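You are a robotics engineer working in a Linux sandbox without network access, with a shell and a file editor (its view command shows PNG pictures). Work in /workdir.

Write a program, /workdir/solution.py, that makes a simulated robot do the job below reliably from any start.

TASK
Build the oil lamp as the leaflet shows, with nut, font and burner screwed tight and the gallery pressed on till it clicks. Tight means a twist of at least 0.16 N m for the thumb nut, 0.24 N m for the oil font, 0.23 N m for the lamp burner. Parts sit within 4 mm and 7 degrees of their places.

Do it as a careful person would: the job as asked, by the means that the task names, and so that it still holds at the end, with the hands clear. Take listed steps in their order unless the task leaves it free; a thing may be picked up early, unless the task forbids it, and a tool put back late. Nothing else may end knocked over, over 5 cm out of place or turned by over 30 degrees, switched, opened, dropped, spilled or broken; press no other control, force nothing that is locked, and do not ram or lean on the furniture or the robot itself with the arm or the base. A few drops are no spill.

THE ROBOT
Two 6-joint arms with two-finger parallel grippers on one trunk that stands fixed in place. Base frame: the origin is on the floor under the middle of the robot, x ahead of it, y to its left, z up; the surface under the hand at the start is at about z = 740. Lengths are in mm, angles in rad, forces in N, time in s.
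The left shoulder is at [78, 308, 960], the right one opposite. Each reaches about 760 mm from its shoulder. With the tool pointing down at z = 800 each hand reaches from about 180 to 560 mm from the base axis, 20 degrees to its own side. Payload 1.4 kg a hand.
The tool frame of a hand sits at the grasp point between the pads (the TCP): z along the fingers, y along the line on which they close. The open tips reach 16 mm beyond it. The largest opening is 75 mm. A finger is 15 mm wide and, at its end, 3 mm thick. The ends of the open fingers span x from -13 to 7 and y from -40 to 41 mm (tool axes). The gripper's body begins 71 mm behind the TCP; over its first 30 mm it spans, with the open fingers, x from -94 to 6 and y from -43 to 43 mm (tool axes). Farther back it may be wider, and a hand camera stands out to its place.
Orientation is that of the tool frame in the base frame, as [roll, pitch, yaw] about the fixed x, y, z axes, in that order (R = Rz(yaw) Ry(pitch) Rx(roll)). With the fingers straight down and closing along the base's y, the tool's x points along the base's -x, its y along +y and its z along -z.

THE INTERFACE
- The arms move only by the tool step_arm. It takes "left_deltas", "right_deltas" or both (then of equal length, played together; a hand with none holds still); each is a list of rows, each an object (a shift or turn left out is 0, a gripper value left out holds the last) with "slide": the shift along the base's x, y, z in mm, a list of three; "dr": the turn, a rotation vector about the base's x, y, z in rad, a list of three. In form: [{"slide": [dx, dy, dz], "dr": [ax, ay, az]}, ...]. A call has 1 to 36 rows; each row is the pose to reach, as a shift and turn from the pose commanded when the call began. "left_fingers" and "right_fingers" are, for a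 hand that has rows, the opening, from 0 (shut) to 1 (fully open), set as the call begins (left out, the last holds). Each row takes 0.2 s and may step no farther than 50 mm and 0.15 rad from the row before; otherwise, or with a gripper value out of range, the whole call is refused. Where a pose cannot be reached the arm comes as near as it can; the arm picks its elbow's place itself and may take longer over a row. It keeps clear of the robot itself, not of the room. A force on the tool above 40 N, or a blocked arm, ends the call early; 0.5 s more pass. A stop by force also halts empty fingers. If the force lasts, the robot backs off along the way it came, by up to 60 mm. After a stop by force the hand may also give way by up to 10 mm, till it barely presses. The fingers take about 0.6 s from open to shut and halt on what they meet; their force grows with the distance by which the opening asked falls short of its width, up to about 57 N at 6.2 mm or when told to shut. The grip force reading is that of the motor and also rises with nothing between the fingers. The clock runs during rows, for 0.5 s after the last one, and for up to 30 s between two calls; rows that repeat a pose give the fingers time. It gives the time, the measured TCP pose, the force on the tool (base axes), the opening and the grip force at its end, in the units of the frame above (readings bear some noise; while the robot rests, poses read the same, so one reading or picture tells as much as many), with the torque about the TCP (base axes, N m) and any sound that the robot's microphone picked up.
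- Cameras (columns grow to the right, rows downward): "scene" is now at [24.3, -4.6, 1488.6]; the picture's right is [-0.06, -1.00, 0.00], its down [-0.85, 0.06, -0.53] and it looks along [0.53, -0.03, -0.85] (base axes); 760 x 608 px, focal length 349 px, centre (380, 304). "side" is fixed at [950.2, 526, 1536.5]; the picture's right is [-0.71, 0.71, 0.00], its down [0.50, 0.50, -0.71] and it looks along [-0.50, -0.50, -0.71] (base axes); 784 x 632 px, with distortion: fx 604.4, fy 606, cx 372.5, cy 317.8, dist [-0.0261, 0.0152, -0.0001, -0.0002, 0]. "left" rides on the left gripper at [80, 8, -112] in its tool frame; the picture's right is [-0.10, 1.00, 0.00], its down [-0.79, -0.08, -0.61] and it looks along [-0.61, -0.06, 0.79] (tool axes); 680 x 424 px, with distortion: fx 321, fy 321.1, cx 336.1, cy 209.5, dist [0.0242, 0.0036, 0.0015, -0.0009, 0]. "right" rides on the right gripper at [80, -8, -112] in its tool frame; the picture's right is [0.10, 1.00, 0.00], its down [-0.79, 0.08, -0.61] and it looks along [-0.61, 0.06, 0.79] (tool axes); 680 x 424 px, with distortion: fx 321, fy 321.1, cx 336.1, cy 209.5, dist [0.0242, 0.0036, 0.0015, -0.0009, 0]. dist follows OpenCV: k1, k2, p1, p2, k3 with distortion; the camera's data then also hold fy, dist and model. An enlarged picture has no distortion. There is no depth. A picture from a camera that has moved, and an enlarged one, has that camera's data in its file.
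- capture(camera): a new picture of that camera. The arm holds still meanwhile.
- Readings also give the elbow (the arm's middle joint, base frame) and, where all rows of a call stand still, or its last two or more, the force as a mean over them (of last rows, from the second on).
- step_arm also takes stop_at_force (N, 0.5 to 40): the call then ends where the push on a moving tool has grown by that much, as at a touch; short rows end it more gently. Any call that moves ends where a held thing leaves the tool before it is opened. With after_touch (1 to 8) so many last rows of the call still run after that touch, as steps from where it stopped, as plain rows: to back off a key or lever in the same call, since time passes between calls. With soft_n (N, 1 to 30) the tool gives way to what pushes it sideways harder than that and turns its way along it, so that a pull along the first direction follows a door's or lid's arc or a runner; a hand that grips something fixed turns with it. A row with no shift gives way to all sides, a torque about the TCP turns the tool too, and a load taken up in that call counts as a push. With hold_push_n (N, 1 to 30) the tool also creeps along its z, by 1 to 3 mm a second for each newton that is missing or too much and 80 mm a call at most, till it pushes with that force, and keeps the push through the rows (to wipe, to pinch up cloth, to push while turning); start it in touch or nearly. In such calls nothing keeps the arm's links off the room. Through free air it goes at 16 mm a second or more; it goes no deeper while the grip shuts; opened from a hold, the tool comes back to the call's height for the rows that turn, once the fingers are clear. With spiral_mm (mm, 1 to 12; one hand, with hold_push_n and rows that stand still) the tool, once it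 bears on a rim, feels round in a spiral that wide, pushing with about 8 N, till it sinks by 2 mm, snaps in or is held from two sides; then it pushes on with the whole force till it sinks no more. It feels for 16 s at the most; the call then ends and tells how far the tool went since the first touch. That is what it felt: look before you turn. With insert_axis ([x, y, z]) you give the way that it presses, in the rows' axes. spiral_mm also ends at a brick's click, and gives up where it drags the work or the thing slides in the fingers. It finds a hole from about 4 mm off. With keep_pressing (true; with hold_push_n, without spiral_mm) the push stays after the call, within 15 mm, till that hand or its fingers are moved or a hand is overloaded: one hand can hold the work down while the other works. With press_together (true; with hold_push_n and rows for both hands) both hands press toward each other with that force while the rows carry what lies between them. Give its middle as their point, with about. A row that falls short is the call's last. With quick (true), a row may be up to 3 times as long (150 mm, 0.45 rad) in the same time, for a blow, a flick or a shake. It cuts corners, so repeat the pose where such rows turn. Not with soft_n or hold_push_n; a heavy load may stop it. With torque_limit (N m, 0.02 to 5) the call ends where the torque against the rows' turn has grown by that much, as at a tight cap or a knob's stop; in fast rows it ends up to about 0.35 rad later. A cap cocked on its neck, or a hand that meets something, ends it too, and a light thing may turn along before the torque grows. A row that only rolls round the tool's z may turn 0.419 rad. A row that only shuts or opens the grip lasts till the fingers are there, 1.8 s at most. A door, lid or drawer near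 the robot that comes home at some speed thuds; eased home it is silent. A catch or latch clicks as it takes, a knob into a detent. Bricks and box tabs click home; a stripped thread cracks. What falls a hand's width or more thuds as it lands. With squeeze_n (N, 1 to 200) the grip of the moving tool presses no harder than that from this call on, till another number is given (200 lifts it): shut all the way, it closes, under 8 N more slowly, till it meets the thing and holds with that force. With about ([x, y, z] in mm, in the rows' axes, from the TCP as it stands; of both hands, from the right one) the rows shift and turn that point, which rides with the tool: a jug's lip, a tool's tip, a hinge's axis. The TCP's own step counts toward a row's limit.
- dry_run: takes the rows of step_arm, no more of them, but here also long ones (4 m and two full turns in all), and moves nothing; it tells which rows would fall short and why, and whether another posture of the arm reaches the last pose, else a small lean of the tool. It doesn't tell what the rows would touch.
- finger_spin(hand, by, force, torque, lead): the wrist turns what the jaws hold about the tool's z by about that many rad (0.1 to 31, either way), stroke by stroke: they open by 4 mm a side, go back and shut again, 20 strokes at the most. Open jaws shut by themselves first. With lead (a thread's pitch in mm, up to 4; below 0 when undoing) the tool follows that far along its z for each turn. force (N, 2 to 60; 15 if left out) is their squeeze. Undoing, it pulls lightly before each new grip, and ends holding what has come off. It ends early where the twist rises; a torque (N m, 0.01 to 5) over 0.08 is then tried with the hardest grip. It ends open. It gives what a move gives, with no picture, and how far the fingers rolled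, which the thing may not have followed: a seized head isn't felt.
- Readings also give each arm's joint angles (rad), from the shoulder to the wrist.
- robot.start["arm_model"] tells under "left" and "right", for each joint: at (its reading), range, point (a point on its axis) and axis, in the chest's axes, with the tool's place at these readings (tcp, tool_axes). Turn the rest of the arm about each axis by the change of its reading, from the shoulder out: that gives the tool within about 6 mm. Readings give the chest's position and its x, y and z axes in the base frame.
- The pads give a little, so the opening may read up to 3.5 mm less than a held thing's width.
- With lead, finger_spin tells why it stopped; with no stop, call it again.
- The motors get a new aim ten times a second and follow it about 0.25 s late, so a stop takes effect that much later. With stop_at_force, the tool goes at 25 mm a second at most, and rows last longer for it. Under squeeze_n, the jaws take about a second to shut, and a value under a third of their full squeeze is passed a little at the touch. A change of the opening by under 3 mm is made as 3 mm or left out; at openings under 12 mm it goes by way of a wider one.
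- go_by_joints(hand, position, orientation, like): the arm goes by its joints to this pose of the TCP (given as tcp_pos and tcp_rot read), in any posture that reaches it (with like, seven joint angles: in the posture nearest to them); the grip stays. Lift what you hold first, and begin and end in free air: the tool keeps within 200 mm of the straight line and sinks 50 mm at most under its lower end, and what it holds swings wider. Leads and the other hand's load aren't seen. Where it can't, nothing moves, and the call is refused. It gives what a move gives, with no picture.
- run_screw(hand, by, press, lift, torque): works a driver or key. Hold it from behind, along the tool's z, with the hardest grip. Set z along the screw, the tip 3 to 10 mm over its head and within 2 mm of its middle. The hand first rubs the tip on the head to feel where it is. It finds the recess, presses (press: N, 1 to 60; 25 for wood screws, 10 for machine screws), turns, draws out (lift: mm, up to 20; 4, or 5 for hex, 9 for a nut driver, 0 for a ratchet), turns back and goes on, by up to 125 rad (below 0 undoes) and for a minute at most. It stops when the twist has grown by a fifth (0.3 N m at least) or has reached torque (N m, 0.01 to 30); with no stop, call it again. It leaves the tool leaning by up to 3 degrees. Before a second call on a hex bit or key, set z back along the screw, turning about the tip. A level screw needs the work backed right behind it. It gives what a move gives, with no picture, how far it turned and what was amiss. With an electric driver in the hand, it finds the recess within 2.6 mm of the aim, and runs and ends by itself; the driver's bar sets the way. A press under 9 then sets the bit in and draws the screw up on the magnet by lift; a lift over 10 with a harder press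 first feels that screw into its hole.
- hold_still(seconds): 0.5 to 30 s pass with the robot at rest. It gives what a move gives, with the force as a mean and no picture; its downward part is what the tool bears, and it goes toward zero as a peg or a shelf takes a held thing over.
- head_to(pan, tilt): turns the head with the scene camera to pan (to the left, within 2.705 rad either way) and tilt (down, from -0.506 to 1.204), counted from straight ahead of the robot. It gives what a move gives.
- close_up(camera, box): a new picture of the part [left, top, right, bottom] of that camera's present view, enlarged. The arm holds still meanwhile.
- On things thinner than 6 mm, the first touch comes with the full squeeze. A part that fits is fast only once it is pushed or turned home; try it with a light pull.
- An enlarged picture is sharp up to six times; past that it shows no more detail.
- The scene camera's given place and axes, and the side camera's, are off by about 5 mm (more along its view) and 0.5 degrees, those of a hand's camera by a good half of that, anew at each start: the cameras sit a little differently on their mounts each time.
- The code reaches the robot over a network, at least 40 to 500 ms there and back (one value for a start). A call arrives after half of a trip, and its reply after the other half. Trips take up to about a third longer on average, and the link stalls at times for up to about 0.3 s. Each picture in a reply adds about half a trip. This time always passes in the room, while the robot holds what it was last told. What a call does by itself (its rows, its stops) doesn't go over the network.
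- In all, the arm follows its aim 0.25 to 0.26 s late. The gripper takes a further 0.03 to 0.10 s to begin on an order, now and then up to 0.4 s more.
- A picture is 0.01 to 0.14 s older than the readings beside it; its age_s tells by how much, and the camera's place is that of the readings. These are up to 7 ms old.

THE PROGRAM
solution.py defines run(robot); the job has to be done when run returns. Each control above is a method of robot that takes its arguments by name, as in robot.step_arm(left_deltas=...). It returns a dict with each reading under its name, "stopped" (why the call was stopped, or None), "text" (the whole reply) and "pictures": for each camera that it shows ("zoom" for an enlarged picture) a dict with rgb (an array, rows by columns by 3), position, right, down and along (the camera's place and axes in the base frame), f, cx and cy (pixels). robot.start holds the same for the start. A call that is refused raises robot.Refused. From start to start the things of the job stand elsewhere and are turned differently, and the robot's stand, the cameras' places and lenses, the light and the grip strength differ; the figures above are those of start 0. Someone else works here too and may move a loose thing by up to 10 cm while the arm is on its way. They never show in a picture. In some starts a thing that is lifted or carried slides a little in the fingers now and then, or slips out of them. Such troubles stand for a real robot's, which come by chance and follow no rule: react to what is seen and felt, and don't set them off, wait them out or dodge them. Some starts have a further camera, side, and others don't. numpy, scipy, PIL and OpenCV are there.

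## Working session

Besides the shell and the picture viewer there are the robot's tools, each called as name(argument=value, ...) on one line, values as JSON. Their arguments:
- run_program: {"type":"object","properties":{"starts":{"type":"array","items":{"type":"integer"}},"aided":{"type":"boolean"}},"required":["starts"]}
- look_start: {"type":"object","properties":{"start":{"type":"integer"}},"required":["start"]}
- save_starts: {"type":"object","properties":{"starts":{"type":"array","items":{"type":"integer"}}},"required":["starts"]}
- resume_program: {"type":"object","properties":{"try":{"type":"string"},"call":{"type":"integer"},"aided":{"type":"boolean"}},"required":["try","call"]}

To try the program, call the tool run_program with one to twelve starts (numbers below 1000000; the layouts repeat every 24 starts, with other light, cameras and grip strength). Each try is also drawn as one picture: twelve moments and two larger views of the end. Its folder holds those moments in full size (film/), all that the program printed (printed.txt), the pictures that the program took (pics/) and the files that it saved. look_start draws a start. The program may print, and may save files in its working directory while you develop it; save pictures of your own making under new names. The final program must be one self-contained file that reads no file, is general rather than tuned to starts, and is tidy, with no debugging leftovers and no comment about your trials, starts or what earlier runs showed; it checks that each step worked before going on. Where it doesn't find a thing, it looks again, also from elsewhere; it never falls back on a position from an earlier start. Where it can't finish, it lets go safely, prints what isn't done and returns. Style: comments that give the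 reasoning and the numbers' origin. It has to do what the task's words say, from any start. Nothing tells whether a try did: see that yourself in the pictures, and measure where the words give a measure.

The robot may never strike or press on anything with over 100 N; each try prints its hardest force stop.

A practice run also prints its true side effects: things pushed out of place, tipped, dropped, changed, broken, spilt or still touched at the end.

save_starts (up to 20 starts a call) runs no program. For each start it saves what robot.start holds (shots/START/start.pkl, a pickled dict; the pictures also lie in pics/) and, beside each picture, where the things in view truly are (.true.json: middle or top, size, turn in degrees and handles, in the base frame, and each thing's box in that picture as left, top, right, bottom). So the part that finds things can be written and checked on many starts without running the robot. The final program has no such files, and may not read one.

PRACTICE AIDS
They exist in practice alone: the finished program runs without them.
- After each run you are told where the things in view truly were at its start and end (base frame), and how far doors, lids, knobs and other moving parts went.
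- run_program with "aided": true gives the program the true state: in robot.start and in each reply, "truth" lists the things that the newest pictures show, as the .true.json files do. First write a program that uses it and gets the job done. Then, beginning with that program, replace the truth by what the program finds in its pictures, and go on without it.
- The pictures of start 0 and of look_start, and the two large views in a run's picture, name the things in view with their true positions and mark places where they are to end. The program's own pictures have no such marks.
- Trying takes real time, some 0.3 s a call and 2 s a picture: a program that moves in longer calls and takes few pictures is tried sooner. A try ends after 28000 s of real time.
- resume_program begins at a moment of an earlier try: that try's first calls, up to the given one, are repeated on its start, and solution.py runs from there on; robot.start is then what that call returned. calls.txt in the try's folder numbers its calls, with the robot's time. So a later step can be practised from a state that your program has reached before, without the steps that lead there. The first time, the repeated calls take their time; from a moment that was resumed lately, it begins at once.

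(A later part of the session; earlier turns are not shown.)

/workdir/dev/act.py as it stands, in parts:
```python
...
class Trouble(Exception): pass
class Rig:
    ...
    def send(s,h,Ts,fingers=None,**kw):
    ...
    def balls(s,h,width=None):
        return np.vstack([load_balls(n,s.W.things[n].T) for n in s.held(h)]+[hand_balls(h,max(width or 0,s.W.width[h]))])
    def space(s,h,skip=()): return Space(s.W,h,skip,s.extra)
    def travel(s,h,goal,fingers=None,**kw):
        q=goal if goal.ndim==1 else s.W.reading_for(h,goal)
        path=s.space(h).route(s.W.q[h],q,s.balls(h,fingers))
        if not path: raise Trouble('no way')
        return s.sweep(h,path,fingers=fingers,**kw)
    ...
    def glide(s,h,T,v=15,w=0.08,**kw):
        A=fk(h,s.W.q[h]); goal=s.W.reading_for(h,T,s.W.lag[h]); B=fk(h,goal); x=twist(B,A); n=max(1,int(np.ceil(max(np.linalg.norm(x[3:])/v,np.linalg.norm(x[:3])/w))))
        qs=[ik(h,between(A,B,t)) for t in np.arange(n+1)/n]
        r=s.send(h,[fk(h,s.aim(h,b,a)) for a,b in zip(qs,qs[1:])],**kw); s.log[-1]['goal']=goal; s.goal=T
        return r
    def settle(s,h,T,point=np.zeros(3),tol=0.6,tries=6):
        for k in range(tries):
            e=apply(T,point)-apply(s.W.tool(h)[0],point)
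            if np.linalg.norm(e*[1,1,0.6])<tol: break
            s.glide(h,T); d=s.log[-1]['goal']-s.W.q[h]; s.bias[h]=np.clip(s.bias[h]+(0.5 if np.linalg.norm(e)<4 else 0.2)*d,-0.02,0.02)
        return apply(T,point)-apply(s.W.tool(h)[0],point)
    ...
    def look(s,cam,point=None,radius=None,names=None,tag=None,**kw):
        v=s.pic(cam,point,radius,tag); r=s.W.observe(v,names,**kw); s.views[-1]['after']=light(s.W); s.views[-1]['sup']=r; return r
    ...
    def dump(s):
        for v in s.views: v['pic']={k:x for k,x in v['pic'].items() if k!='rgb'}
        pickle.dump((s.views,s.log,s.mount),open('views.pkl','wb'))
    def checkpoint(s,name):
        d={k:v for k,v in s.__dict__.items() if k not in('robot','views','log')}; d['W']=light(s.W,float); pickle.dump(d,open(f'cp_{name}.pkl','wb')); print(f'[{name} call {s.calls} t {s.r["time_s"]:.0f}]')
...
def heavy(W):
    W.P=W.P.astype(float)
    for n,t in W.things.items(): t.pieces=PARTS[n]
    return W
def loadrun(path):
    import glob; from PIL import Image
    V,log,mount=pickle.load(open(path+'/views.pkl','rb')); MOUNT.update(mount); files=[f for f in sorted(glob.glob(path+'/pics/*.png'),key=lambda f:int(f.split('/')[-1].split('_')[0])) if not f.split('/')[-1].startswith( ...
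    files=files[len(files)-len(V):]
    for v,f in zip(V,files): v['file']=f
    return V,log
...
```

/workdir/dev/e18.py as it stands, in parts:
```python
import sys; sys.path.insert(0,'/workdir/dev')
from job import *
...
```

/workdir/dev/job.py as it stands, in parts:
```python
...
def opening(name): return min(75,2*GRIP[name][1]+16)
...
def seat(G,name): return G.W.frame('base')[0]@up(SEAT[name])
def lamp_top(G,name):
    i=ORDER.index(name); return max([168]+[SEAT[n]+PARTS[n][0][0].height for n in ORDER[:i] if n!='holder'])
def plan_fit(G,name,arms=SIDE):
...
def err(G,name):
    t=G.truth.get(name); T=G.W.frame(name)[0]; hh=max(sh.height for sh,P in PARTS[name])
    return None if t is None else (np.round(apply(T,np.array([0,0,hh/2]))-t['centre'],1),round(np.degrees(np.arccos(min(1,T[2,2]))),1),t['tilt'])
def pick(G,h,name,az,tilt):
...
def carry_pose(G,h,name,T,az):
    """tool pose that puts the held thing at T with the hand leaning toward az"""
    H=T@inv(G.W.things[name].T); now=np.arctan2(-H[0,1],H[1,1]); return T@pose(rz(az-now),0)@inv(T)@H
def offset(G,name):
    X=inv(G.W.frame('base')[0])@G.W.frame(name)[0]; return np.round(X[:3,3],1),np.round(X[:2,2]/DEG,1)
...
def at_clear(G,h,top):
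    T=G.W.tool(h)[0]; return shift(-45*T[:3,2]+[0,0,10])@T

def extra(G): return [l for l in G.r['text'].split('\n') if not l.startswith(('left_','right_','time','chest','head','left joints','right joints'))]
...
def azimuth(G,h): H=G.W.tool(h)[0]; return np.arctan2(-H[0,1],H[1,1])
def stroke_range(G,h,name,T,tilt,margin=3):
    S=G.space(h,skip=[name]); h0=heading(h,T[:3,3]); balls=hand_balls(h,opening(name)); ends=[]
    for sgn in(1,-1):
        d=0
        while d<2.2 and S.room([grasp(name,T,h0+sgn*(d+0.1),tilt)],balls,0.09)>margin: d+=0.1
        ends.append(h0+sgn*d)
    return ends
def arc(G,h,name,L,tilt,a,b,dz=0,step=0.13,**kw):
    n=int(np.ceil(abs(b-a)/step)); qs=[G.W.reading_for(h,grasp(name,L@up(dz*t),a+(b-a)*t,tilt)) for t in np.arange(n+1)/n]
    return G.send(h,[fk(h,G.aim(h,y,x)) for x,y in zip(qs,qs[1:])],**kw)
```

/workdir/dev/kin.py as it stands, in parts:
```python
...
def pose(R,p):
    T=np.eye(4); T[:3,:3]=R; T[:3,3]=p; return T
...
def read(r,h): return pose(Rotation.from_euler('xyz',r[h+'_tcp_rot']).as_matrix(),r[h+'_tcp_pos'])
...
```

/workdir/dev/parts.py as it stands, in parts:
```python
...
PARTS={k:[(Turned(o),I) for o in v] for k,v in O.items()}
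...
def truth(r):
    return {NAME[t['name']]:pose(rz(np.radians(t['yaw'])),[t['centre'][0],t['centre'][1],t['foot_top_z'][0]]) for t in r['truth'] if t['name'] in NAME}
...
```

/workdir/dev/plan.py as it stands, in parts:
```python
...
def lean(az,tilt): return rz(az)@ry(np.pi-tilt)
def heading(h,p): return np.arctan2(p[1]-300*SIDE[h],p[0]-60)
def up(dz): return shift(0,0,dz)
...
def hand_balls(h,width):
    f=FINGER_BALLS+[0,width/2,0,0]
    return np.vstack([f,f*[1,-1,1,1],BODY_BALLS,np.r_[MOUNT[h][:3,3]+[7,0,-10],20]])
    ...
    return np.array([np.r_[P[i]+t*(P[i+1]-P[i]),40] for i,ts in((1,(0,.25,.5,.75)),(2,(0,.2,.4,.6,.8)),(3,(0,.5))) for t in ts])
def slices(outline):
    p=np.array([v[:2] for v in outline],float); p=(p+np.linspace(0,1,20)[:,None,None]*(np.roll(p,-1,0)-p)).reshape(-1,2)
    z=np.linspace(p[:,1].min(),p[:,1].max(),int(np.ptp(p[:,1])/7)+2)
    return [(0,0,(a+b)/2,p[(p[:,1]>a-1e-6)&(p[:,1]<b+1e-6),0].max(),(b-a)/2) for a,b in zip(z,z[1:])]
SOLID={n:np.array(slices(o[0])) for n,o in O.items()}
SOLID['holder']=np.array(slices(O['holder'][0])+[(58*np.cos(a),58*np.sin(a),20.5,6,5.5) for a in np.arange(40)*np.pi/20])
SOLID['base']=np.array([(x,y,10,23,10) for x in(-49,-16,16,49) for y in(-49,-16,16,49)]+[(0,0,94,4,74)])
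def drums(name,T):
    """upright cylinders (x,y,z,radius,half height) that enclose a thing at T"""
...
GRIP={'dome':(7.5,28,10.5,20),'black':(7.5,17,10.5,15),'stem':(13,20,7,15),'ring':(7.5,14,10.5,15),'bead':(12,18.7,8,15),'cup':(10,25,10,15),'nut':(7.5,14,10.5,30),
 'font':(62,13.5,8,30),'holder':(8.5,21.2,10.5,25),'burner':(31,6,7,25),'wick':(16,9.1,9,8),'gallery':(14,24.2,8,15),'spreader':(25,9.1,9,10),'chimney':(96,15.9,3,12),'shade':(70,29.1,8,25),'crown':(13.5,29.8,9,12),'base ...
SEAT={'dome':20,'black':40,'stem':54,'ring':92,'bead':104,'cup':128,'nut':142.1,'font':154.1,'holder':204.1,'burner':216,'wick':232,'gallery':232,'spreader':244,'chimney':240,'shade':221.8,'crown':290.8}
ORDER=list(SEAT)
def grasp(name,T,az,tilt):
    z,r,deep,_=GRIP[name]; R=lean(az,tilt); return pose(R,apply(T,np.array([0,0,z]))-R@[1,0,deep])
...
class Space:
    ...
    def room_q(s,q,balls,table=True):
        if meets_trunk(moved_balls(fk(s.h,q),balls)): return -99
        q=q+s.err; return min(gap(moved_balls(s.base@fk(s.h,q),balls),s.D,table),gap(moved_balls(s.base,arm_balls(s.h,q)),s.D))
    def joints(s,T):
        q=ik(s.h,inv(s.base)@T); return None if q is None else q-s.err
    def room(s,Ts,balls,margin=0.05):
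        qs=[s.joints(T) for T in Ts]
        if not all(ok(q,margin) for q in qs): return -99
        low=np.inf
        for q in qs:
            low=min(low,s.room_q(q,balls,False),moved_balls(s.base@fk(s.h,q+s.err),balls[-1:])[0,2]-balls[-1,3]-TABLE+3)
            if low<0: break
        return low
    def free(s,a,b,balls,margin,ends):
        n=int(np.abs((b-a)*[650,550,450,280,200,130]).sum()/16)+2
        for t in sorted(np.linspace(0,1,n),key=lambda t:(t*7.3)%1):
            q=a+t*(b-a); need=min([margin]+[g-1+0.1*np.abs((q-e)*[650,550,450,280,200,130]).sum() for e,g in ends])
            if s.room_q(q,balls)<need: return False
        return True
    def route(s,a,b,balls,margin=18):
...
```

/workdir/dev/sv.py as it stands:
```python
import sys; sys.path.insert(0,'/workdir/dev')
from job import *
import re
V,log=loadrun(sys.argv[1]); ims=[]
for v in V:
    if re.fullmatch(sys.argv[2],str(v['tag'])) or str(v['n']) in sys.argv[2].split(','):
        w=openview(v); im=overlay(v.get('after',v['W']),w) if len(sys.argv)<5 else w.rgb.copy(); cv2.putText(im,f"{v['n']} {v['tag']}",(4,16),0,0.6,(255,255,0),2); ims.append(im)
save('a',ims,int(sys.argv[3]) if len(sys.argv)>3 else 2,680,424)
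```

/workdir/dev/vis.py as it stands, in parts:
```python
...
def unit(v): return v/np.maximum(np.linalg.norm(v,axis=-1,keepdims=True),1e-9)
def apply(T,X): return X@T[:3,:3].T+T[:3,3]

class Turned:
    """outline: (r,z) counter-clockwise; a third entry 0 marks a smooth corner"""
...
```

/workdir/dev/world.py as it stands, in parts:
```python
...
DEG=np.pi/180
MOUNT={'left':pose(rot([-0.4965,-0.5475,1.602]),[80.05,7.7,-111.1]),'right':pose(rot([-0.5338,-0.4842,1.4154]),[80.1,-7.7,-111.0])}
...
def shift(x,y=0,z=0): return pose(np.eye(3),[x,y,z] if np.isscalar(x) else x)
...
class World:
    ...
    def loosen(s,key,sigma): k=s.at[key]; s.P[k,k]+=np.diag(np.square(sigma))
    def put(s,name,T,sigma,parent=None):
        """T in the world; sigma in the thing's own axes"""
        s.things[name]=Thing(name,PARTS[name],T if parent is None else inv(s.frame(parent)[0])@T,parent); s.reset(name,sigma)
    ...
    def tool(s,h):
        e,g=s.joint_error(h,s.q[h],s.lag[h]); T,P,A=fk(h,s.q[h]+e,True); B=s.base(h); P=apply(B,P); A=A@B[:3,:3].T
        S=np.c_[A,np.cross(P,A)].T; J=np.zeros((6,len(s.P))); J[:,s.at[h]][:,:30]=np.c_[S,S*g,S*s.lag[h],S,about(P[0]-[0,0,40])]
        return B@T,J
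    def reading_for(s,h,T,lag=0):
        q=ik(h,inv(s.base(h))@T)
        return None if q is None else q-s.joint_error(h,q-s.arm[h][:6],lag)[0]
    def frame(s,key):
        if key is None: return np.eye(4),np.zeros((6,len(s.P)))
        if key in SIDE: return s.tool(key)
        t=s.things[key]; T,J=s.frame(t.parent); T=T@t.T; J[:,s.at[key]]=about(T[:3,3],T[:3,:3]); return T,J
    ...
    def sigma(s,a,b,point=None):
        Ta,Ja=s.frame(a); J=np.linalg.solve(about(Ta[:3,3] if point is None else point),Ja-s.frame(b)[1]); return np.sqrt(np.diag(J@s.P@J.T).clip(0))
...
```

```bash
cd /workdir; export OPENBLAS_NUM_THREADS=1; python - <<'EOF'
s=open('dev/parts.py').read()
s=s.replace("NAME={","""def bar(a,b,r):
    a,b=np.array(a,float),np.array(b,float); L=np.linalg.norm(b-a); z=(b-a)/L; y=unit(np.cross(z,[0,0,1])); return Turned([(0,0),(r,0),(r,L),(0,L)]),pose(np.c_[np.cross(y,z),y,z],a)
PARTS['holder']+=[(sh,pose(rz(k*np.pi/2+np.pi/4),0)@P) for k in range(4) for sh,P in (bar((21,0,6),(39,0,6),1.5),bar((39,0,6),(53,0,15),1.5))]
PARTS['burner']+=[bar((19.7,0,8),(29.5,0,8),1.3),bar((29.5,0,8),(32.3,0,8),5.2)]
NAME={""",1)
open('dev/parts.py','w').write(s)
s=open('dev/plan.py').read()
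s=s.replace("SOLID['base']=","SOLID['holder']=np.vstack([SOLID['holder'],[(r*np.cos(a),r*np.sin(a),6+max(0,r-39)*0.64,2.5,2.5) for a in np.pi/4+np.arange(4)*np.pi/2 for r in range(23,54,4)]])\nSOLID['burner']=np.vstack([SOLID['burner'],[(22,0,8,2,2),(26,0,8,2,2),(31,0,8,2,5.2),(31,3.5,8,2,4),(31,-3.5,8,2,4)]])\nSOLID['base']=",1)
s=s.replace("'burner':(31,6,7,25)","'burner':(10,19.7,9,30)").replace("'nut':142.1,'font':154.1,'holder':204.1,'burner':216,'wick':232,'gallery':232,'spreader':244,'chimney':240,'shade':221.8,'crown':290.8","'nut':143,'font':155,'holder':205,'burner':217,'wick':233,'gallery':233,'spreader':245,'chimney':241,'shade':222.7,'crown':291.7")
open('dev/plan.py','w').write(s)
EOF
cat >> dev/job.py <<'EOF'

def other(h): return 'right' if h=='left' else 'left'
def watch_pose(G,o,point,az):
    S=G.space(o); balls=hand_balls(o,75); best=[]
    for phi in np.arange(0,2*np.pi,0.2):
        for dist in(400,470):
            for el in(0.2,0.4):
                eye=point+dist*np.array([np.cos(phi)*np.cos(el),np.sin(phi)*np.cos(el),np.sin(el)])
                if eye[1]*SIDE[o]<150: continue
                for roll in(0,0.8,-0.8,1.5,-1.5):
                    Rt=lean(phi+np.pi,np.pi/2-el)@rz(roll)@ry(0.33); T=pose(Rt,eye-Rt@MOUNT[o][:3,3]); q=S.joints(T)
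                    if ok(q,0.15): best.append((abs(np.sin(phi-az))-0.3*el-0.05*abs(roll)-0.1*np.abs(q-G.W.q[o]).max()-dist/2000,q))
    for _,q in sorted(best,key=lambda b:-b[0]):
        if S.room_q(q,balls)>25: return q
def lamp_point(G,z): return apply(G.W.frame('base')[0],np.array([0,0,z]))
def watch(G,o,z,az):
    G.travel(o,watch_pose(G,o,lamp_point(G,z),az),fingers=75); return G.look(o,tag='watch')
def both(G,h,name,z,tag,r=65):
    a=G.look(other(h),lamp_point(G,z),r,tag=tag+' '+name); b=G.look(h,lamp_point(G,z),r+15,tag=tag+' '+name); return np.round([a.get(name,0),b.get(name,0)],2)
def mouth_of(name):
    return {'holder':SEAT['font']+72,'burner':SEAT['font']+72,'wick':SEAT['burner']+41.5,'gallery':SEAT['wick']+24,'spreader':SEAT['burner']+41.5,'chimney':SEAT['gallery']+22,'shade':SEAT['holder']+25.7,'crown':SEAT['shade']+76}.get(name,168)
def insert(G,h,name,az,depth=6):
    W=G.W; top=lamp_top(G,name); mouth=mouth_of(name); at=lambda z,d=(0,0):carry_pose(G,h,name,W.frame('base')[0]@shift(d[0],d[1],z),az); foot=lambda:W.things[name].T[:3,3]
    watch(G,other(h),mouth,az)
    G.travel(h,at(top+14)); G.look(h,tag='over '+name)
    if top>mouth+5:
        both(G,h,name,top,'high',90); G.settle(h,at(top+3),foot(),1.5); G.glide(h,at(mouth+5),v=8)
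    else: G.glide(h,at(mouth+5))
    for k in range(6):
        s=both(G,h,name,mouth+5,'align'); e=G.settle(h,at(mouth+2),foot()); print(' aligned',s,e,'sig',W.sigma(name,'base')[3:],'tilt',offset(G,name)[1])
        G.glide(h,at(mouth-depth),v=2); o=offset(G,name)[0]; print('  in',o-[0,0,mouth],G.r[h+'_force'],*extra(G))
        W.loosen(name,[.02,.02,0,.5,.5,1]); W.loosen('base',[.003,.003,.003,.5,.5,.1]); s=both(G,h,name,mouth,'in'); o=offset(G,name); print('  seen',s,o[0]-[0,0,mouth],o[1],err(G,name))
        if o[0][2]<mouth-2 and np.hypot(*o[0][:2])<2.5+2*(name in('shade','chimney')): return at
        G.glide(h,up(5)@W.tool(h)[0])
    raise Trouble('no entry')
def lower(G,h,name,at,z,over=3):
    G.glide(h,at(z+3),v=5); G.glide(h,at(z-over),v=2); print('  low',*offset(G,name),G.r[h+'_force'],*extra(G))
def let_go(G,h,name,z,width=None):
    W=G.W; T=W.frame(name)[0]; G.send(h,[G.cmd[h]]*2,fingers=width or opening(name),squeeze_n=200); B=W.frame('base')[0]; X=inv(B)@T
    W.put(name,B@pose(rz(np.arctan2(X[1,0],X[0,0])),[0,0,z]),[.02,.02,.05*(name in('holder','burner')),.5,.5,3],'base')
def check(G,h,name):
    z=offset(G,name)[0][2]; s=G.look(other(h),lamp_point(G,z+15),75,tag='done '+name); print('  done',name,round(s.get(name,0),2),*offset(G,name),err(G,name),G.truth.get(name,{}).get('foot_top_z'),err(G,'base'))
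def screw(G,h,name,tilt,limit,squeeze=200):
    W=G.W
    for k in range(24):
        L=lambda:W.frame('base')[0]@up(offset(G,name)[0][2])
        r=arc(G,h,name,L(),tilt,a0:=azimuth(G,h),stroke_range(G,h,name,L(),tilt,-3)[1],-0.6,torque_limit=limit); t=G.truth; turned=(a0-azimuth(G,h))%(2*np.pi)
        print(k,'z',offset(G,name)[0][2],'truth',t[name]['foot_top_z'][0]-740,t[name]['yaw'],t[name]['tilt'],'base',t['base']['centre'],t['base']['yaw'],t['base']['tilt'],'M',r[h+'_ft_torque'][2],'F',r[h+'_force'],'turned',round(turned,2),'lag',round((G.log[-1]['cmd'][-1]-G.log[-1]['q'])[5]*1e3),*extra(G))
        if r['stopped']: return
        let_go(G,h,name,offset(G,name)[0][2],2*GRIP[name][1]+12); hi=stroke_range(G,h,name,L(),tilt,-3)[0]; rise=0
        if name=='burner':
            T=W.frame(name)[0]; knob=np.arctan2(T[1,0],T[0,0]); rise=14
            while abs(np.cos(hi-knob))<0.7: hi-=0.1
            G.glide(h,up(rise)@W.tool(h)[0])
        arc(G,h,name,L()@up(rise),tilt,azimuth(G,h),hi)
        W.loosen('base',[.002,.002,.02,.5,.5,0]); G.look(h,tag='open')
        G.settle(h,grasp(name,L(),hi,tilt),np.array([1,0,GRIP[name][2]]),tol=1.2,tries=3); G.send(h,[G.cmd[h]]*3,fingers=0,squeeze_n=squeeze)
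        W.put(name,W.frame(name)[0],[.01,.01,.02*(name=='burner'),.5,.5,.5],h)
EOF
python - <<'EOF'
import sys; sys.path.insert(0,'/workdir/dev')
from job import *
G=Rig(None,'/workdir/runs/014_start5/cp_s0.pkl'); W=G.W
print(W.things.keys(), G.calls)
t=time.process_time(); q=watch_pose(G,'right',lamp_point(G,168),-0.3); print(q,fk('right',q)[:3,3],time.process_time()-t)
for n in ORDER[7:]:
    if n in W.things:
        p=plan_fit(G,n,['left']); print(n,p and (np.round(np.array(p[2:5])/DEG),np.round(p[5:],1)))
        if p and n in('font','burner'): print(np.array(stroke_range(G,'left',n,seat(G,n),p[2],-3))/DEG)
        W.put(n,seat(G,n),[0]*6,'base')
EOF
```

```text
dict_keys(['base', 'dome', 'black', 'stem', 'ring', 'bead', 'cup', 'holder', 'wick', 'spreader', 'chimney', 'shade', 'crown', 'nut', 'font', 'burner']) 298
[ 0.43 -0.03  2.05  0.39 -0.82 -0.72] [357.4  -50.32 997.03] 0.010141306999999988
font (array([ 48., -12., -17.]), array([ 0. ,  0.5, 30. ]))
[ 63.5  -96.93]
holder (array([ 40., -17., -17.]), array([0. , 6.9, 2.4]))
burner (array([ 28., -51., -28.]), array([0. , 6.8, 7. ]))
[  69.34 -102.55]
wick (array([ 24.,  34., -17.]), array([0. , 8. , 2.7]))
spreader (array([ 28., -49., -17.]), array([0. , 8. , 9.7]))
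chimney (array([ 28.,  41., -17.]), array([ 0.,  8., 30.]))
shade (array([ 40.,  16., -17.]), array([ 0.,  1., 15.]))
crown (array([ 28., -45., -16.]), array([0. , 7.7, 8.3]))
```

View /workdir/shots/5/pics/000_scene.png

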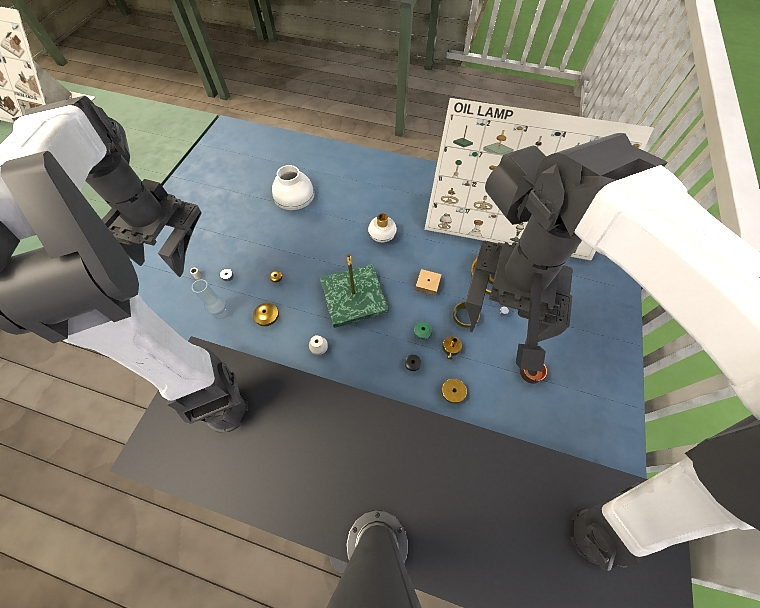

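```bash
cd /workdir; python - <<'EOF'
s=open('dev/job.py').read()
s=s.replace("def screw(G,h,name,tilt,limit,squeeze=200):\n    W=G.W\n","def screw(G,h,name,tilt,limit,squeeze=200,then=None):\n    W=G.W\n")
s=s.replace("2*GRIP[name][1]+12); hi=stroke_range(G,h,name,L(),tilt,-3)[0]; rise=0","2*GRIP[name][1]+12)\n        if then and then!=tilt: tilt=then; G.glide(h,grasp(name,L(),azimuth(G,h),tilt))\n        hi=stroke_range(G,h,name,L(),tilt,-3)[0]; rise=0")
open('dev/job.py','w').write(s)
EOF
cat > solution.py <<'EOF'
import os; os.environ['OPENBLAS_NUM_THREADS']='1'
import sys; sys.path.insert(0,'/workdir/dev')
from job import *
def run(robot):
    G=Rig(robot,'/workdir/runs/014_start5/cp_s0.pkl'); W=G.W; h='left'; name='nut'
    try:
        screw(G,h,name,15*DEG,0.25); let_go(G,h,name,143); G.glide(h,at_clear(G,h,0),v=25); watch(G,'right',150,-0.3); check(G,h,name)
        name='font'; p=plan_fit(G,name,[h]); pick(G,h,name,p[3],p[2]); G.checkpoint('font_held')
        at=insert(G,h,name,p[4]+0.5,5); G.checkpoint('font_in')
        lower(G,h,name,at,160,0); both(G,h,name,170,'low'); print(*offset(G,name),err(G,name))
        screw(G,h,name,p[2],0.32,then=20*DEG); let_go(G,h,name,155); G.glide(h,at_clear(G,h,0),v=25); check(G,h,name); G.checkpoint('font')
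    finally: G.dump()
EOF
```

```text
(no output)
```

resume_program(try="014_start5", call=298, aided=true)

```text
start 5: the program crashed; ended at 522 s after 6 calls; force stops 0; side effects: none; picture: runs/015_start5/film.png
truly, at the start (base frame, mm): lamp base middle [394.0, 198.0, 824.0], turned 125.0 degrees; foot dome middle [289.0, 373.0, 750.0], turned -148.0 degrees; black ring middle [277.0, 23.0, 747.0], turned -145.0 degrees; lamp stem middle [251.0, 228.0, 759.0], turned -100.0 degrees; brass ring middle [388.0, 394.0, 746.0], turned 110.0 degrees; glass bead middle [353.0, 22.0, 752.0], turned -118.0 degrees; brass cup middle [243.0, -72.0, 747.0], turned -126.0 degrees; shade holder middle [547.0, -111.0, 753.0], turned 175.0 degrees; round wick middle [336.0, 577.0, 752.0], turned 78.0 degrees; flame spreader middle [449.0, -140.0, 754.0], turned -104.0 degrees; glass chimney middle [267.0, 479.0, 796.0], turned 179.0 degrees; lamp shade middle [652.0, 465.0, 778.0], turned -114.0 degrees; shade crown middle [421.0, -62.0, 749.0], turned -96.0 degrees; thumb nut middle [356.0, 508.0, 746.0], turned -43.0 degrees; oil font middle [587.0, 188.0, 776.0], turned -54.0 degrees; lamp burner middle [334.0, -48.0, 760.0], turned -179.0 degrees
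truly, at the end (base frame, mm): lamp base middle [394.0, 197.0, 824.0], turned 125.0 degrees; foot dome middle [394.0, 198.0, 770.0], turned 131.0 degrees; black ring middle [394.0, 198.0, 787.0], turned -113.0 degrees; lamp stem middle [394.0, 198.0, 813.0], turned -125.0 degrees; brass ring middle [393.0, 197.0, 838.0], turned 81.0 degrees; glass bead middle [393.0, 197.0, 856.0], turned -95.0 degrees; brass cup middle [394.0, 198.0, 875.0], turned -155.0 degrees; shade holder middle [547.0, -111.0, 753.0], turned 175.0 degrees; round wick middle [336.0, 577.0, 752.0], turned 78.0 degrees; flame spreader middle [449.0, -140.0, 754.0], turned -104.0 degrees; glass chimney middle [267.0, 479.0, 796.0], turned 179.0 degrees; lamp shade middle [652.0, 465.0, 778.0], turned -114.0 degrees; shade crown middle [421.0, -62.0, 749.0], turned -96.0 degrees; thumb nut middle [394.0, 197.0, 889.0], turned 157.0 degrees; oil font middle [587.0, 188.0, 776.0], turned -54.0 degrees; lamp burner middle [334.0, -48.0, 760.0], turned -179.0 degrees
STOP 299 stopped in row 3 (left hand): the torque grew by the amount asked; the commanded pose is now the measured one
0 z 143.8 truth 143.0 157.0 0 base [394.0, 197.0, 824.0] 125.0 0 M -0.13 F [-1.9, 0.9, 1.1] turned 0.13 lag 3703 stopped in row 3 (left hand): the torque grew by the amount asked; the commanded pose is now the measured one
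  done nut 0.79 [  0.2   0.1 144.4] [ 0.  -0.1] (array([ 0.1,  2.8, -0.4]), np.float64(0.6), 0) [883.0, 895.0] (array([ 0.1,  2. , -1.7]), np.float64(0.6), 0)
Traceback (most recent call last):
  File "solution.py", line 8, in run
    name='font'; p=plan_fit(G,name,[h]); pick(G,h,name,p[3],p[2]); G.checkpoint('font_held')
                                         ~~~~^^^^^^^^^^^^^^^^^^^^
  File "/workdir/dev/job.py", line 30, in pick
    G.travel(h,up(45)@aim(),fingers=opening(name),squeeze_n=200); a=G.look(h,tag='pre '+name)
    ~~~~~~~~^^^^^^^^^^^^^^^^^^^^^^^^^^^^^^^^^^^^^^^^^^^^^^^^^^^^
  File "/workdir/dev/act.py", line 47, in travel
    if not path: raise Trouble('no way')
                 ^^^^^^^^^^^^^^^^^^^^^^^
act.Trouble: no way
```

```bash
cd /workdir; export OPENBLAS_NUM_THREADS=1; cat > /tmp/t.py <<'EOF'
import sys; sys.path.insert(0,'/workdir/dev')
from job import *
G=Rig(None,'/workdir/runs/014_start5/cp_s0.pkl'); W=G.W; h='left'
V,log=loadrun('runs/015_start5'); G.W=W=heavy(V[-1]['after'])
p=plan_fit(G,'font',[h]); print(p)
S=G.space(h); b=G.balls(h,opening('font'))
for z in (0,20,45,70,100,150,200):
    q=W.reading_for(h,up(z)@grasp('font',W.frame('font')[0],p[3],p[2])); print(z,q,S.room_q(q,b))
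print(S.room_q(W.q[h],b))
for d in np.arange(-1.2,1.3,0.2):
    print(round(d,1),[round(S.room([grasp('font',W.frame('font')[0],heading(h,W.frame('font')[0][:3,3])+d,t*DEG)],b)) for t in range(12,64,4)])
EOF
python /tmp/t.py
```

```text
(np.float64(4.328395061953144), 'left', np.float64(0.8377580409572782), np.float64(-0.20949903120542407), np.float64(-0.29145787705083664), 0, np.float64(0.5283950619531455), 30.0)
0 [-0.21  0.73  1.74 -0.14 -0.01  0.  ] 2.2283405627396435
20 [-0.21  0.69  1.73 -0.08 -0.01  0.  ] 9.580837216915832
45 [-0.21  0.64  1.7   0.   -0.01  0.  ] 10.313459457942493
70 [-0.21  0.6   1.66  0.08 -0.01  0.  ] 12.981278085442653
100 [-0.21  0.55  1.6   0.19 -0.01  0.  ] 30.0
150 [-0.21  0.5   1.47  0.36 -0.01  0.  ] 30.0
200 [-0.21  0.49  1.29  0.56 -0.01  0.  ] 30.0
30.0
-1.2 [-99, -99, -99, -99, 0, 0, 0, 0, 0, 1, 1, 1, 1]
-1.0 [-99, -99, -99, 0, 0, 0, 0, 0, 0, 1, 1, 1, 1]
-0.8 [-99, -99, 0, 0, 0, 0, 0, 0, 0, 1, 1, 1, 1]
-0.6 [-99, -99, 0, 0, 0, 0, 0, 0, 0, 1, 1, 1, 1]
-0.4 [-99, -99, 0, 0, 0, 0, 0, 0, 0, 1, 1, 1, 1]
-0.2 [-99, 1, 0, 0, 0, 0, 0, 0, 0, 1, 1, 1, 1]
-0.0 [-99, 1, 0, 0, 0, 0, 0, 0, 0, 1, 1, 1, 1]
0.2 [-99, 1, 0, 0, 0, 0, 0, 0, 0, 1, 0, -1, 0]
0.4 [-99, -99, 0, 0, 0, 0, 0, 0, 0, 1, 1, 1, 1]
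0.6 [-99, -99, 0, 0, 0, 0, 0, 0, 0, 1, 1, 1, 1]
0.8 [-99, -99, 0, 0, 0, 0, 0, 0, 0, 1, 1, 1, 1]
1.0 [-99, -99, -99, 0, 0, 0, 0, 0, 0, 1, 1, 1, 1]
1.2 [-99, -99, -99, -99, 0, 0, 0, 0, 0, 1, 1, 1, 1]
```

```bash
cd /workdir; export OPENBLAS_NUM_THREADS=1; python - <<'EOF'
s=open('dev/plan.py').read()
a=s.index("def slices"); b=s.index("SOLID={")
s=s[:a]+'''def slices(outline):
    p=np.array([v[:2] for v in outline],float); p=(p+np.linspace(0,1,60)[:,None,None]*(np.roll(p,-1,0)-p)).reshape(-1,2)
    z=np.linspace(p[:,1].min(),p[:,1].max(),int(np.ptp(p[:,1]))+1); r=[p[(p[:,1]>a+1e-6)&(p[:,1]<b-1e-6),0].max(initial=0) for a,b in zip(z,z[1:])]
    out=[]; i=0
    for j in range(1,len(r)+1):
        if j==len(r) or np.ptp(r[i:j+1])>3.5: out.append((0,0,(z[i]+z[j])/2,max(r[i:j]),(z[j]-z[i])/2)); i=j
    return out
'''+s[b:]
s=s.replace("g-1+0.1*np.abs","g-1+0.005*margin*np.abs")
open('dev/plan.py','w').write(s)
s=open('dev/act.py').read()
s=s.replace("path=s.space(h).route(s.W.q[h],q,s.balls(h,fingers))","S=s.space(h); b=s.balls(h,fingers); path=S.route(s.W.q[h],q,b) or S.route(s.W.q[h],q,b,8)")
open('dev/act.py','w').write(s)
EOF
python - <<'EOF'
import sys; sys.path.insert(0,'/workdir/dev')
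from job import *
print({n:len(v) for n,v in SOLID.items()}); print(SOLID['font'])
G=Rig(None,'/workdir/runs/014_start5/cp_s0.pkl'); W=G.W; h='left'
V,log=loadrun('runs/015_start5'); G.W=W=heavy(V[-1]['after'])
p=plan_fit(G,'font',[h]); print(p)
S=G.space(h); b=G.balls(h,opening('font')); q=W.reading_for(h,up(45)@grasp('font',W.frame('font')[0],p[3],p[2])); print(S.route(W.q[h],q,b),S.route(W.q[h],q,b,8))
EOF
```

```text
{'dome': 4, 'black': 3, 'stem': 4, 'ring': 1, 'bead': 3, 'cup': 3, 'nut': 1, 'font': 9, 'holder': 73, 'burner': 7, 'wick': 1, 'gallery': 1, 'spreader': 2, 'chimney': 2, 'shade': 8, 'crown': 2, 'base': 17}
[[ 0.    0.    3.5  20.5   3.5 ]
 [ 0.    0.    8.5  25.31  1.5 ]
 [ 0.    0.   11.5  30.34  1.5 ]
 [ 0.    0.   17.5  34.48  4.5 ]
 [ 0.    0.   30.5  36.    8.5 ]
 [ 0.    0.   42.   32.23  3.  ]
 [ 0.    0.   46.5  27.64  1.5 ]
 [ 0.    0.   49.   23.89  1.  ]
 [ 0.    0.   61.   13.5  11.  ]]
(np.float64(8.539607204272194), 'left', np.float64(0.4188790204786391), np.float64(-0.20949903120542407), np.float64(-0.29145787705083664), 0, np.float64(2.739607204272194), 30.0)
[array([-0.21,  0.97,  0.9 ,  0.88, -0.01,  0.  ])] [array([-0.21,  0.97,  0.9 ,  0.88, -0.01,  0.  ])]
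```

resume_program(try="014_start5", call=298, aided=true)

```text
start 5: the program ran to its end; ended at 928 s after 185 calls; force stops 0; side effects: none; picture: runs/016_start5/film.png
truly, at the start (base frame, mm): lamp base middle [394.0, 198.0, 824.0], turned 125.0 degrees; foot dome middle [289.0, 373.0, 750.0], turned -148.0 degrees; black ring middle [277.0, 23.0, 747.0], turned -145.0 degrees; lamp stem middle [251.0, 228.0, 759.0], turned -100.0 degrees; brass ring middle [388.0, 394.0, 746.0], turned 110.0 degrees; glass bead middle [353.0, 22.0, 752.0], turned -118.0 degrees; brass cup middle [243.0, -72.0, 747.0], turned -126.0 degrees; shade holder middle [547.0, -111.0, 753.0], turned 175.0 degrees; round wick middle [336.0, 577.0, 752.0], turned 78.0 degrees; flame spreader middle [449.0, -140.0, 754.0], turned -104.0 degrees; glass chimney middle [267.0, 479.0, 796.0], turned 179.0 degrees; lamp shade middle [652.0, 465.0, 778.0], turned -114.0 degrees; shade crown middle [421.0, -62.0, 749.0], turned -96.0 degrees; thumb nut middle [356.0, 508.0, 746.0], turned -43.0 degrees; oil font middle [587.0, 188.0, 776.0], turned -54.0 degrees; lamp burner middle [334.0, -48.0, 760.0], turned -179.0 degrees
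truly, at the end (base frame, mm): lamp base middle [394.0, 197.0, 824.0], turned 125.0 degrees; foot dome middle [394.0, 198.0, 770.0], turned 131.0 degrees; black ring middle [394.0, 198.0, 787.0], turned -113.0 degrees; lamp stem middle [394.0, 198.0, 813.0], turned -125.0 degrees; brass ring middle [393.0, 197.0, 838.0], turned 81.0 degrees; glass bead middle [393.0, 197.0, 856.0], turned -95.0 degrees; brass cup middle [394.0, 198.0, 875.0], turned -155.0 degrees; shade holder middle [547.0, -111.0, 753.0], turned 175.0 degrees; round wick middle [336.0, 577.0, 752.0], turned 78.0 degrees; flame spreader middle [449.0, -140.0, 754.0], turned -104.0 degrees; glass chimney middle [267.0, 479.0, 796.0], turned 179.0 degrees; lamp shade middle [652.0, 465.0, 778.0], turned -114.0 degrees; shade crown middle [421.0, -62.0, 749.0], turned -96.0 degrees; thumb nut middle [394.0, 197.0, 889.0], turned 157.0 degrees; oil font middle [515.0, 311.0, 770.0], turned 97.0 degrees; lamp burner middle [334.0, -48.0, 760.0], turned -179.0 degrees
 125.0 0 M 0.02 F [-3.9, 0.0, -2.7] turned 3.2 lag 0
5 z 160.0 truth -24.0 97.0 122 base [394.0, 197.0, 824.0] 125.0 0 M 0.06 F [-7.5, 0.8, -2.3] turned 3.2 lag 3
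6 z 159.6 truth -24.0 97.0 122 base [394.0, 197.0, 824.0] 125.0 0 M 0.03 F [-7.9, 2.1, -3.7] turned 3.2 lag 2
7 z 159.1 truth -24.0 97.0 122 base [394.0, 197.0, 824.0] 125.0 0 M 0.06 F [-4.4, 0.0, -1.8] turned 3.2 lag 4
8 z 158.1 truth -24.0 97.0 122 base [394.0, 197.0, 824.0] 125.0 0 M 0.03 F [1.8, 0.4, -0.2] turned 3.21 lag 5
9 z 157.2 truth -24.0 97.0 122 base [394.0, 197.0, 824.0] 125.0 0 M 0.07 F [-7.5, 2.2, -4.1] turned 3.3 lag 2
10 z 156.9 truth -24.0 97.0 122 base [394.0, 197.0, 824.0] 125.0 0 M 0.04 F [-7.1, 2.2, -4.0] turned 3.3 lag 2
11 z 157.0 truth -24.0 97.0 122 base [394.0, 197.0, 824.0] 125.0 0 M 0.09 F [-3.1, -0.2, -2.8] turned 3.4 lag 4
12 z 156.6 truth -24.0 97.0 122 base [394.0, 197.0, 824.0] 125.0 0 M 0.03 F [0.8, 0.4, 1.0] turned 3.41 lag 1
13 z 155.1 truth -24.0 97.0 122 base [394.0, 197.0, 824.0] 125.0 0 M 0.07 F [0.0, 0.5, -0.7] turned 3.4 lag 6
14 z 155.2 truth -24.0 97.0 122 base [394.0, 197.0, 824.0] 125.0 0 M 0.04 F [-6.9, 0.2, -3.7] turned 3.4 lag 0
15 z 154.7 truth -24.0 97.0 122 base [394.0, 197.0, 824.0] 125.0 0 M 0.06 F [-0.3, -0.2, -1.1] turned 3.4 lag -2
16 z 154.1 truth -24.0 97.0 122 base [394.0, 197.0, 824.0] 125.0 0 M 0.05 F [5.2, -0.4, 1.8] turned 3.4 lag 3
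17 z 154.6 truth -24.0 97.0 122 base [394.0, 197.0, 824.0] 125.0 0 M 0.06 F [3.9, -0.2, 1.2] turned 3.41 lag 3
18 z 154.2 truth -24.0 97.0 122 base [394.0, 197.0, 824.0] 125.0 0 M 0.03 F [-4.9, 1.1, -2.6] turned 3.41 lag -1
19 z 152.1 truth -24.0 97.0 122 base [394.0, 197.0, 824.0] 125.0 0 M 0.04 F [-0.7, -0.1, 1.2] turned 3.4 lag 2
20 z 151.0 truth -24.0 97.0 122 base [394.0, 197.0, 824.0] 125.0 0 M 0.05 F [-5.1, 1.3, -1.9] turned 3.4 lag 6
21 z 149.7 truth -24.0 97.0 122 base [394.0, 197.0, 824.0] 125.0 0 M 0.03 F [-7.6, 1.7, -3.5] turned 3.41 lag 3
22 z 150.4 truth -24.0 97.0 122 base [394.0, 197.0, 824.0] 125.0 0 M 0.02 F [-9.1, 1.9, -3.4] turned 3.41 lag 4
23 z 149.1 truth -24.0 97.0 122 base [394.0, 197.0, 824.0] 125.0 0 M 0.05 F [-4.6, 1.2, -2.1] turned 3.4 lag 5
STOP 482 ['left hand out of reach, approached as far as the arm can: row 2 (row 2: joint 4 at its end (1 is at the shoulder); short by 7.0 mm and 0.0 rad)']
  done font 0 [ -0.   0. 155.] [-0. -0.] (array([-120.8, -112.6,  158.7]), np.float64(0.5), 122) [716.0, 824.0] (array([ 0.1,  0.5, -2.3]), np.float64(0.5), 0)
[font call 483 t 928]
```

```bash
cd /workdir; export OPENBLAS_NUM_THREADS=1; head -24 runs/016_start5/printed.txt | cut -c1-260; python dev/sv.py runs/016_start5 '(align|in|low) font' 2
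```

```text
STOP 299 stopped in row 3 (left hand): the torque grew by the amount asked; the commanded pose is now the measured one
0 z 143.8 truth 143.0 157.0 0 base [394.0, 197.0, 824.0] 125.0 0 M -0.13 F [-1.9, 0.9, 1.1] turned 0.13 lag 3703 stopped in row 3 (left hand): the torque grew by the amount asked; the commanded pose is now the measured one
  done nut 0.81 [  0.2   0.1 144.4] [ 0.1 -0.1] (array([ 0.1,  2.8, -0.4]), np.float64(0.7), 0) [883.0, 895.0] (array([ 0.1,  2. , -1.7]), np.float64(0.6), 0)
pick font left tilt 24 sup 0.90 0.80 0.94 e [ 1.38 -0.77  0.36] w 26.4 26.4 F 27.4 moved [ 0.26 -0.06 -0.11] [ 0.33  0.43 -0.84]
[font_held call 317 t 536]
STOP 320 stopped in row 5 (left hand): the held thing left the tool; the commanded pose is now the measured one
 aligned [0 0] [-0.81 -0.68 -0.29] sig [0.55 0.42 0.37] tilt [ 0.1 -0. ]
  in [-0.6 -0.7 -4.5] [6.3, -0.3, 3.8]
  seen [0 0] [ 0.1 -0.4 -5.7] [ 0.2 -0.2] (array([-120.5, -111.9,  166.6]), np.float64(0.5), 122)
[font_in call 333 t 548]
  low [ -0.7  -0.3 162. ] [0.1 0. ] [0.1, -0.1, 0.4]
[ -0.7  -0.3 161.7] [0.1 0. ] (array([-120.2, -112.9,  165.9]), np.float64(0.3), 122)
0 z 162.2 truth -24.0 97.0 122 base [394.0, 197.0, 824.0] 125.0 0 M 0.09 F [-4.6, 1.4, -1.3] turned 2.1 lag 4
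1 z 161.9 truth -24.0 97.0 122 base [394.0, 197.0, 824.0] 125.0 0 M 0.03 F [-5.6, 1.1, -2.8] turned 3.2 lag 2
2 z 161.7 truth -24.0 97.0 122 base [394.0, 197.0, 824.0] 125.0 0 M 0.06 F [-5.3, 1.4, -1.7] turned 3.2 lag 4
3 z 160.9 truth -24.0 97.0 122 base [394.0, 197.0, 824.0] 125.0 0 M 0.05 F [-1.9, -0.3, -0.9] turned 3.2 lag 1
4 z 160.4 truth -24.0 97.0 122 base [394.0, 197.0, 824.0] 125.0 0 M 0.02 F [-3.9, 0.0, -2.7] turned 3.2 lag 0
5 z 160.0 truth -24.0 97.0 122 base [394.0, 197.0, 824.0] 125.0 0 M 0.06 F [-7.5, 0.8, -2.3] turned 3.2 lag 3
6 z 159.6 truth -24.0 97.0 122 base [394.0, 197.0, 824.0] 125.0 0 M 0.03 F [-7.9, 2.1, -3.7] turned 3.2 lag 2
7 z 159.1 truth -24.0 97.0 122 base [394.0, 197.0, 824.0] 125.0 0 M 0.06 F [-4.4, 0.0, -1.8] turned 3.2 lag 4
8 z 158.1 truth -24.0 97.0 122 base [394.0, 197.0, 824.0] 125.0 0 M 0.03 F [1.8, 0.4, -0.2] turned 3.21 lag 5
9 z 157.2 truth -24.0 97.0 122 base [394.0, 197.0, 824.0] 125.0 0 M 0.07 F [-7.5, 2.2, -4.1] turned 3.3 lag 2
10 z 156.9 truth -24.0 97.0 122 base [394.0, 197.0, 824.0] 125.0 0 M 0.04 F [-7.1, 2.2, -4.0] turned 3.3 lag 2
11 z 157.0 truth -24.0 97.0 122 base [394.0, 197.0, 824.0] 125.0 0 M 0.09 F [-3.1, -0.2, -2.8] turned 3.4 lag 4
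```

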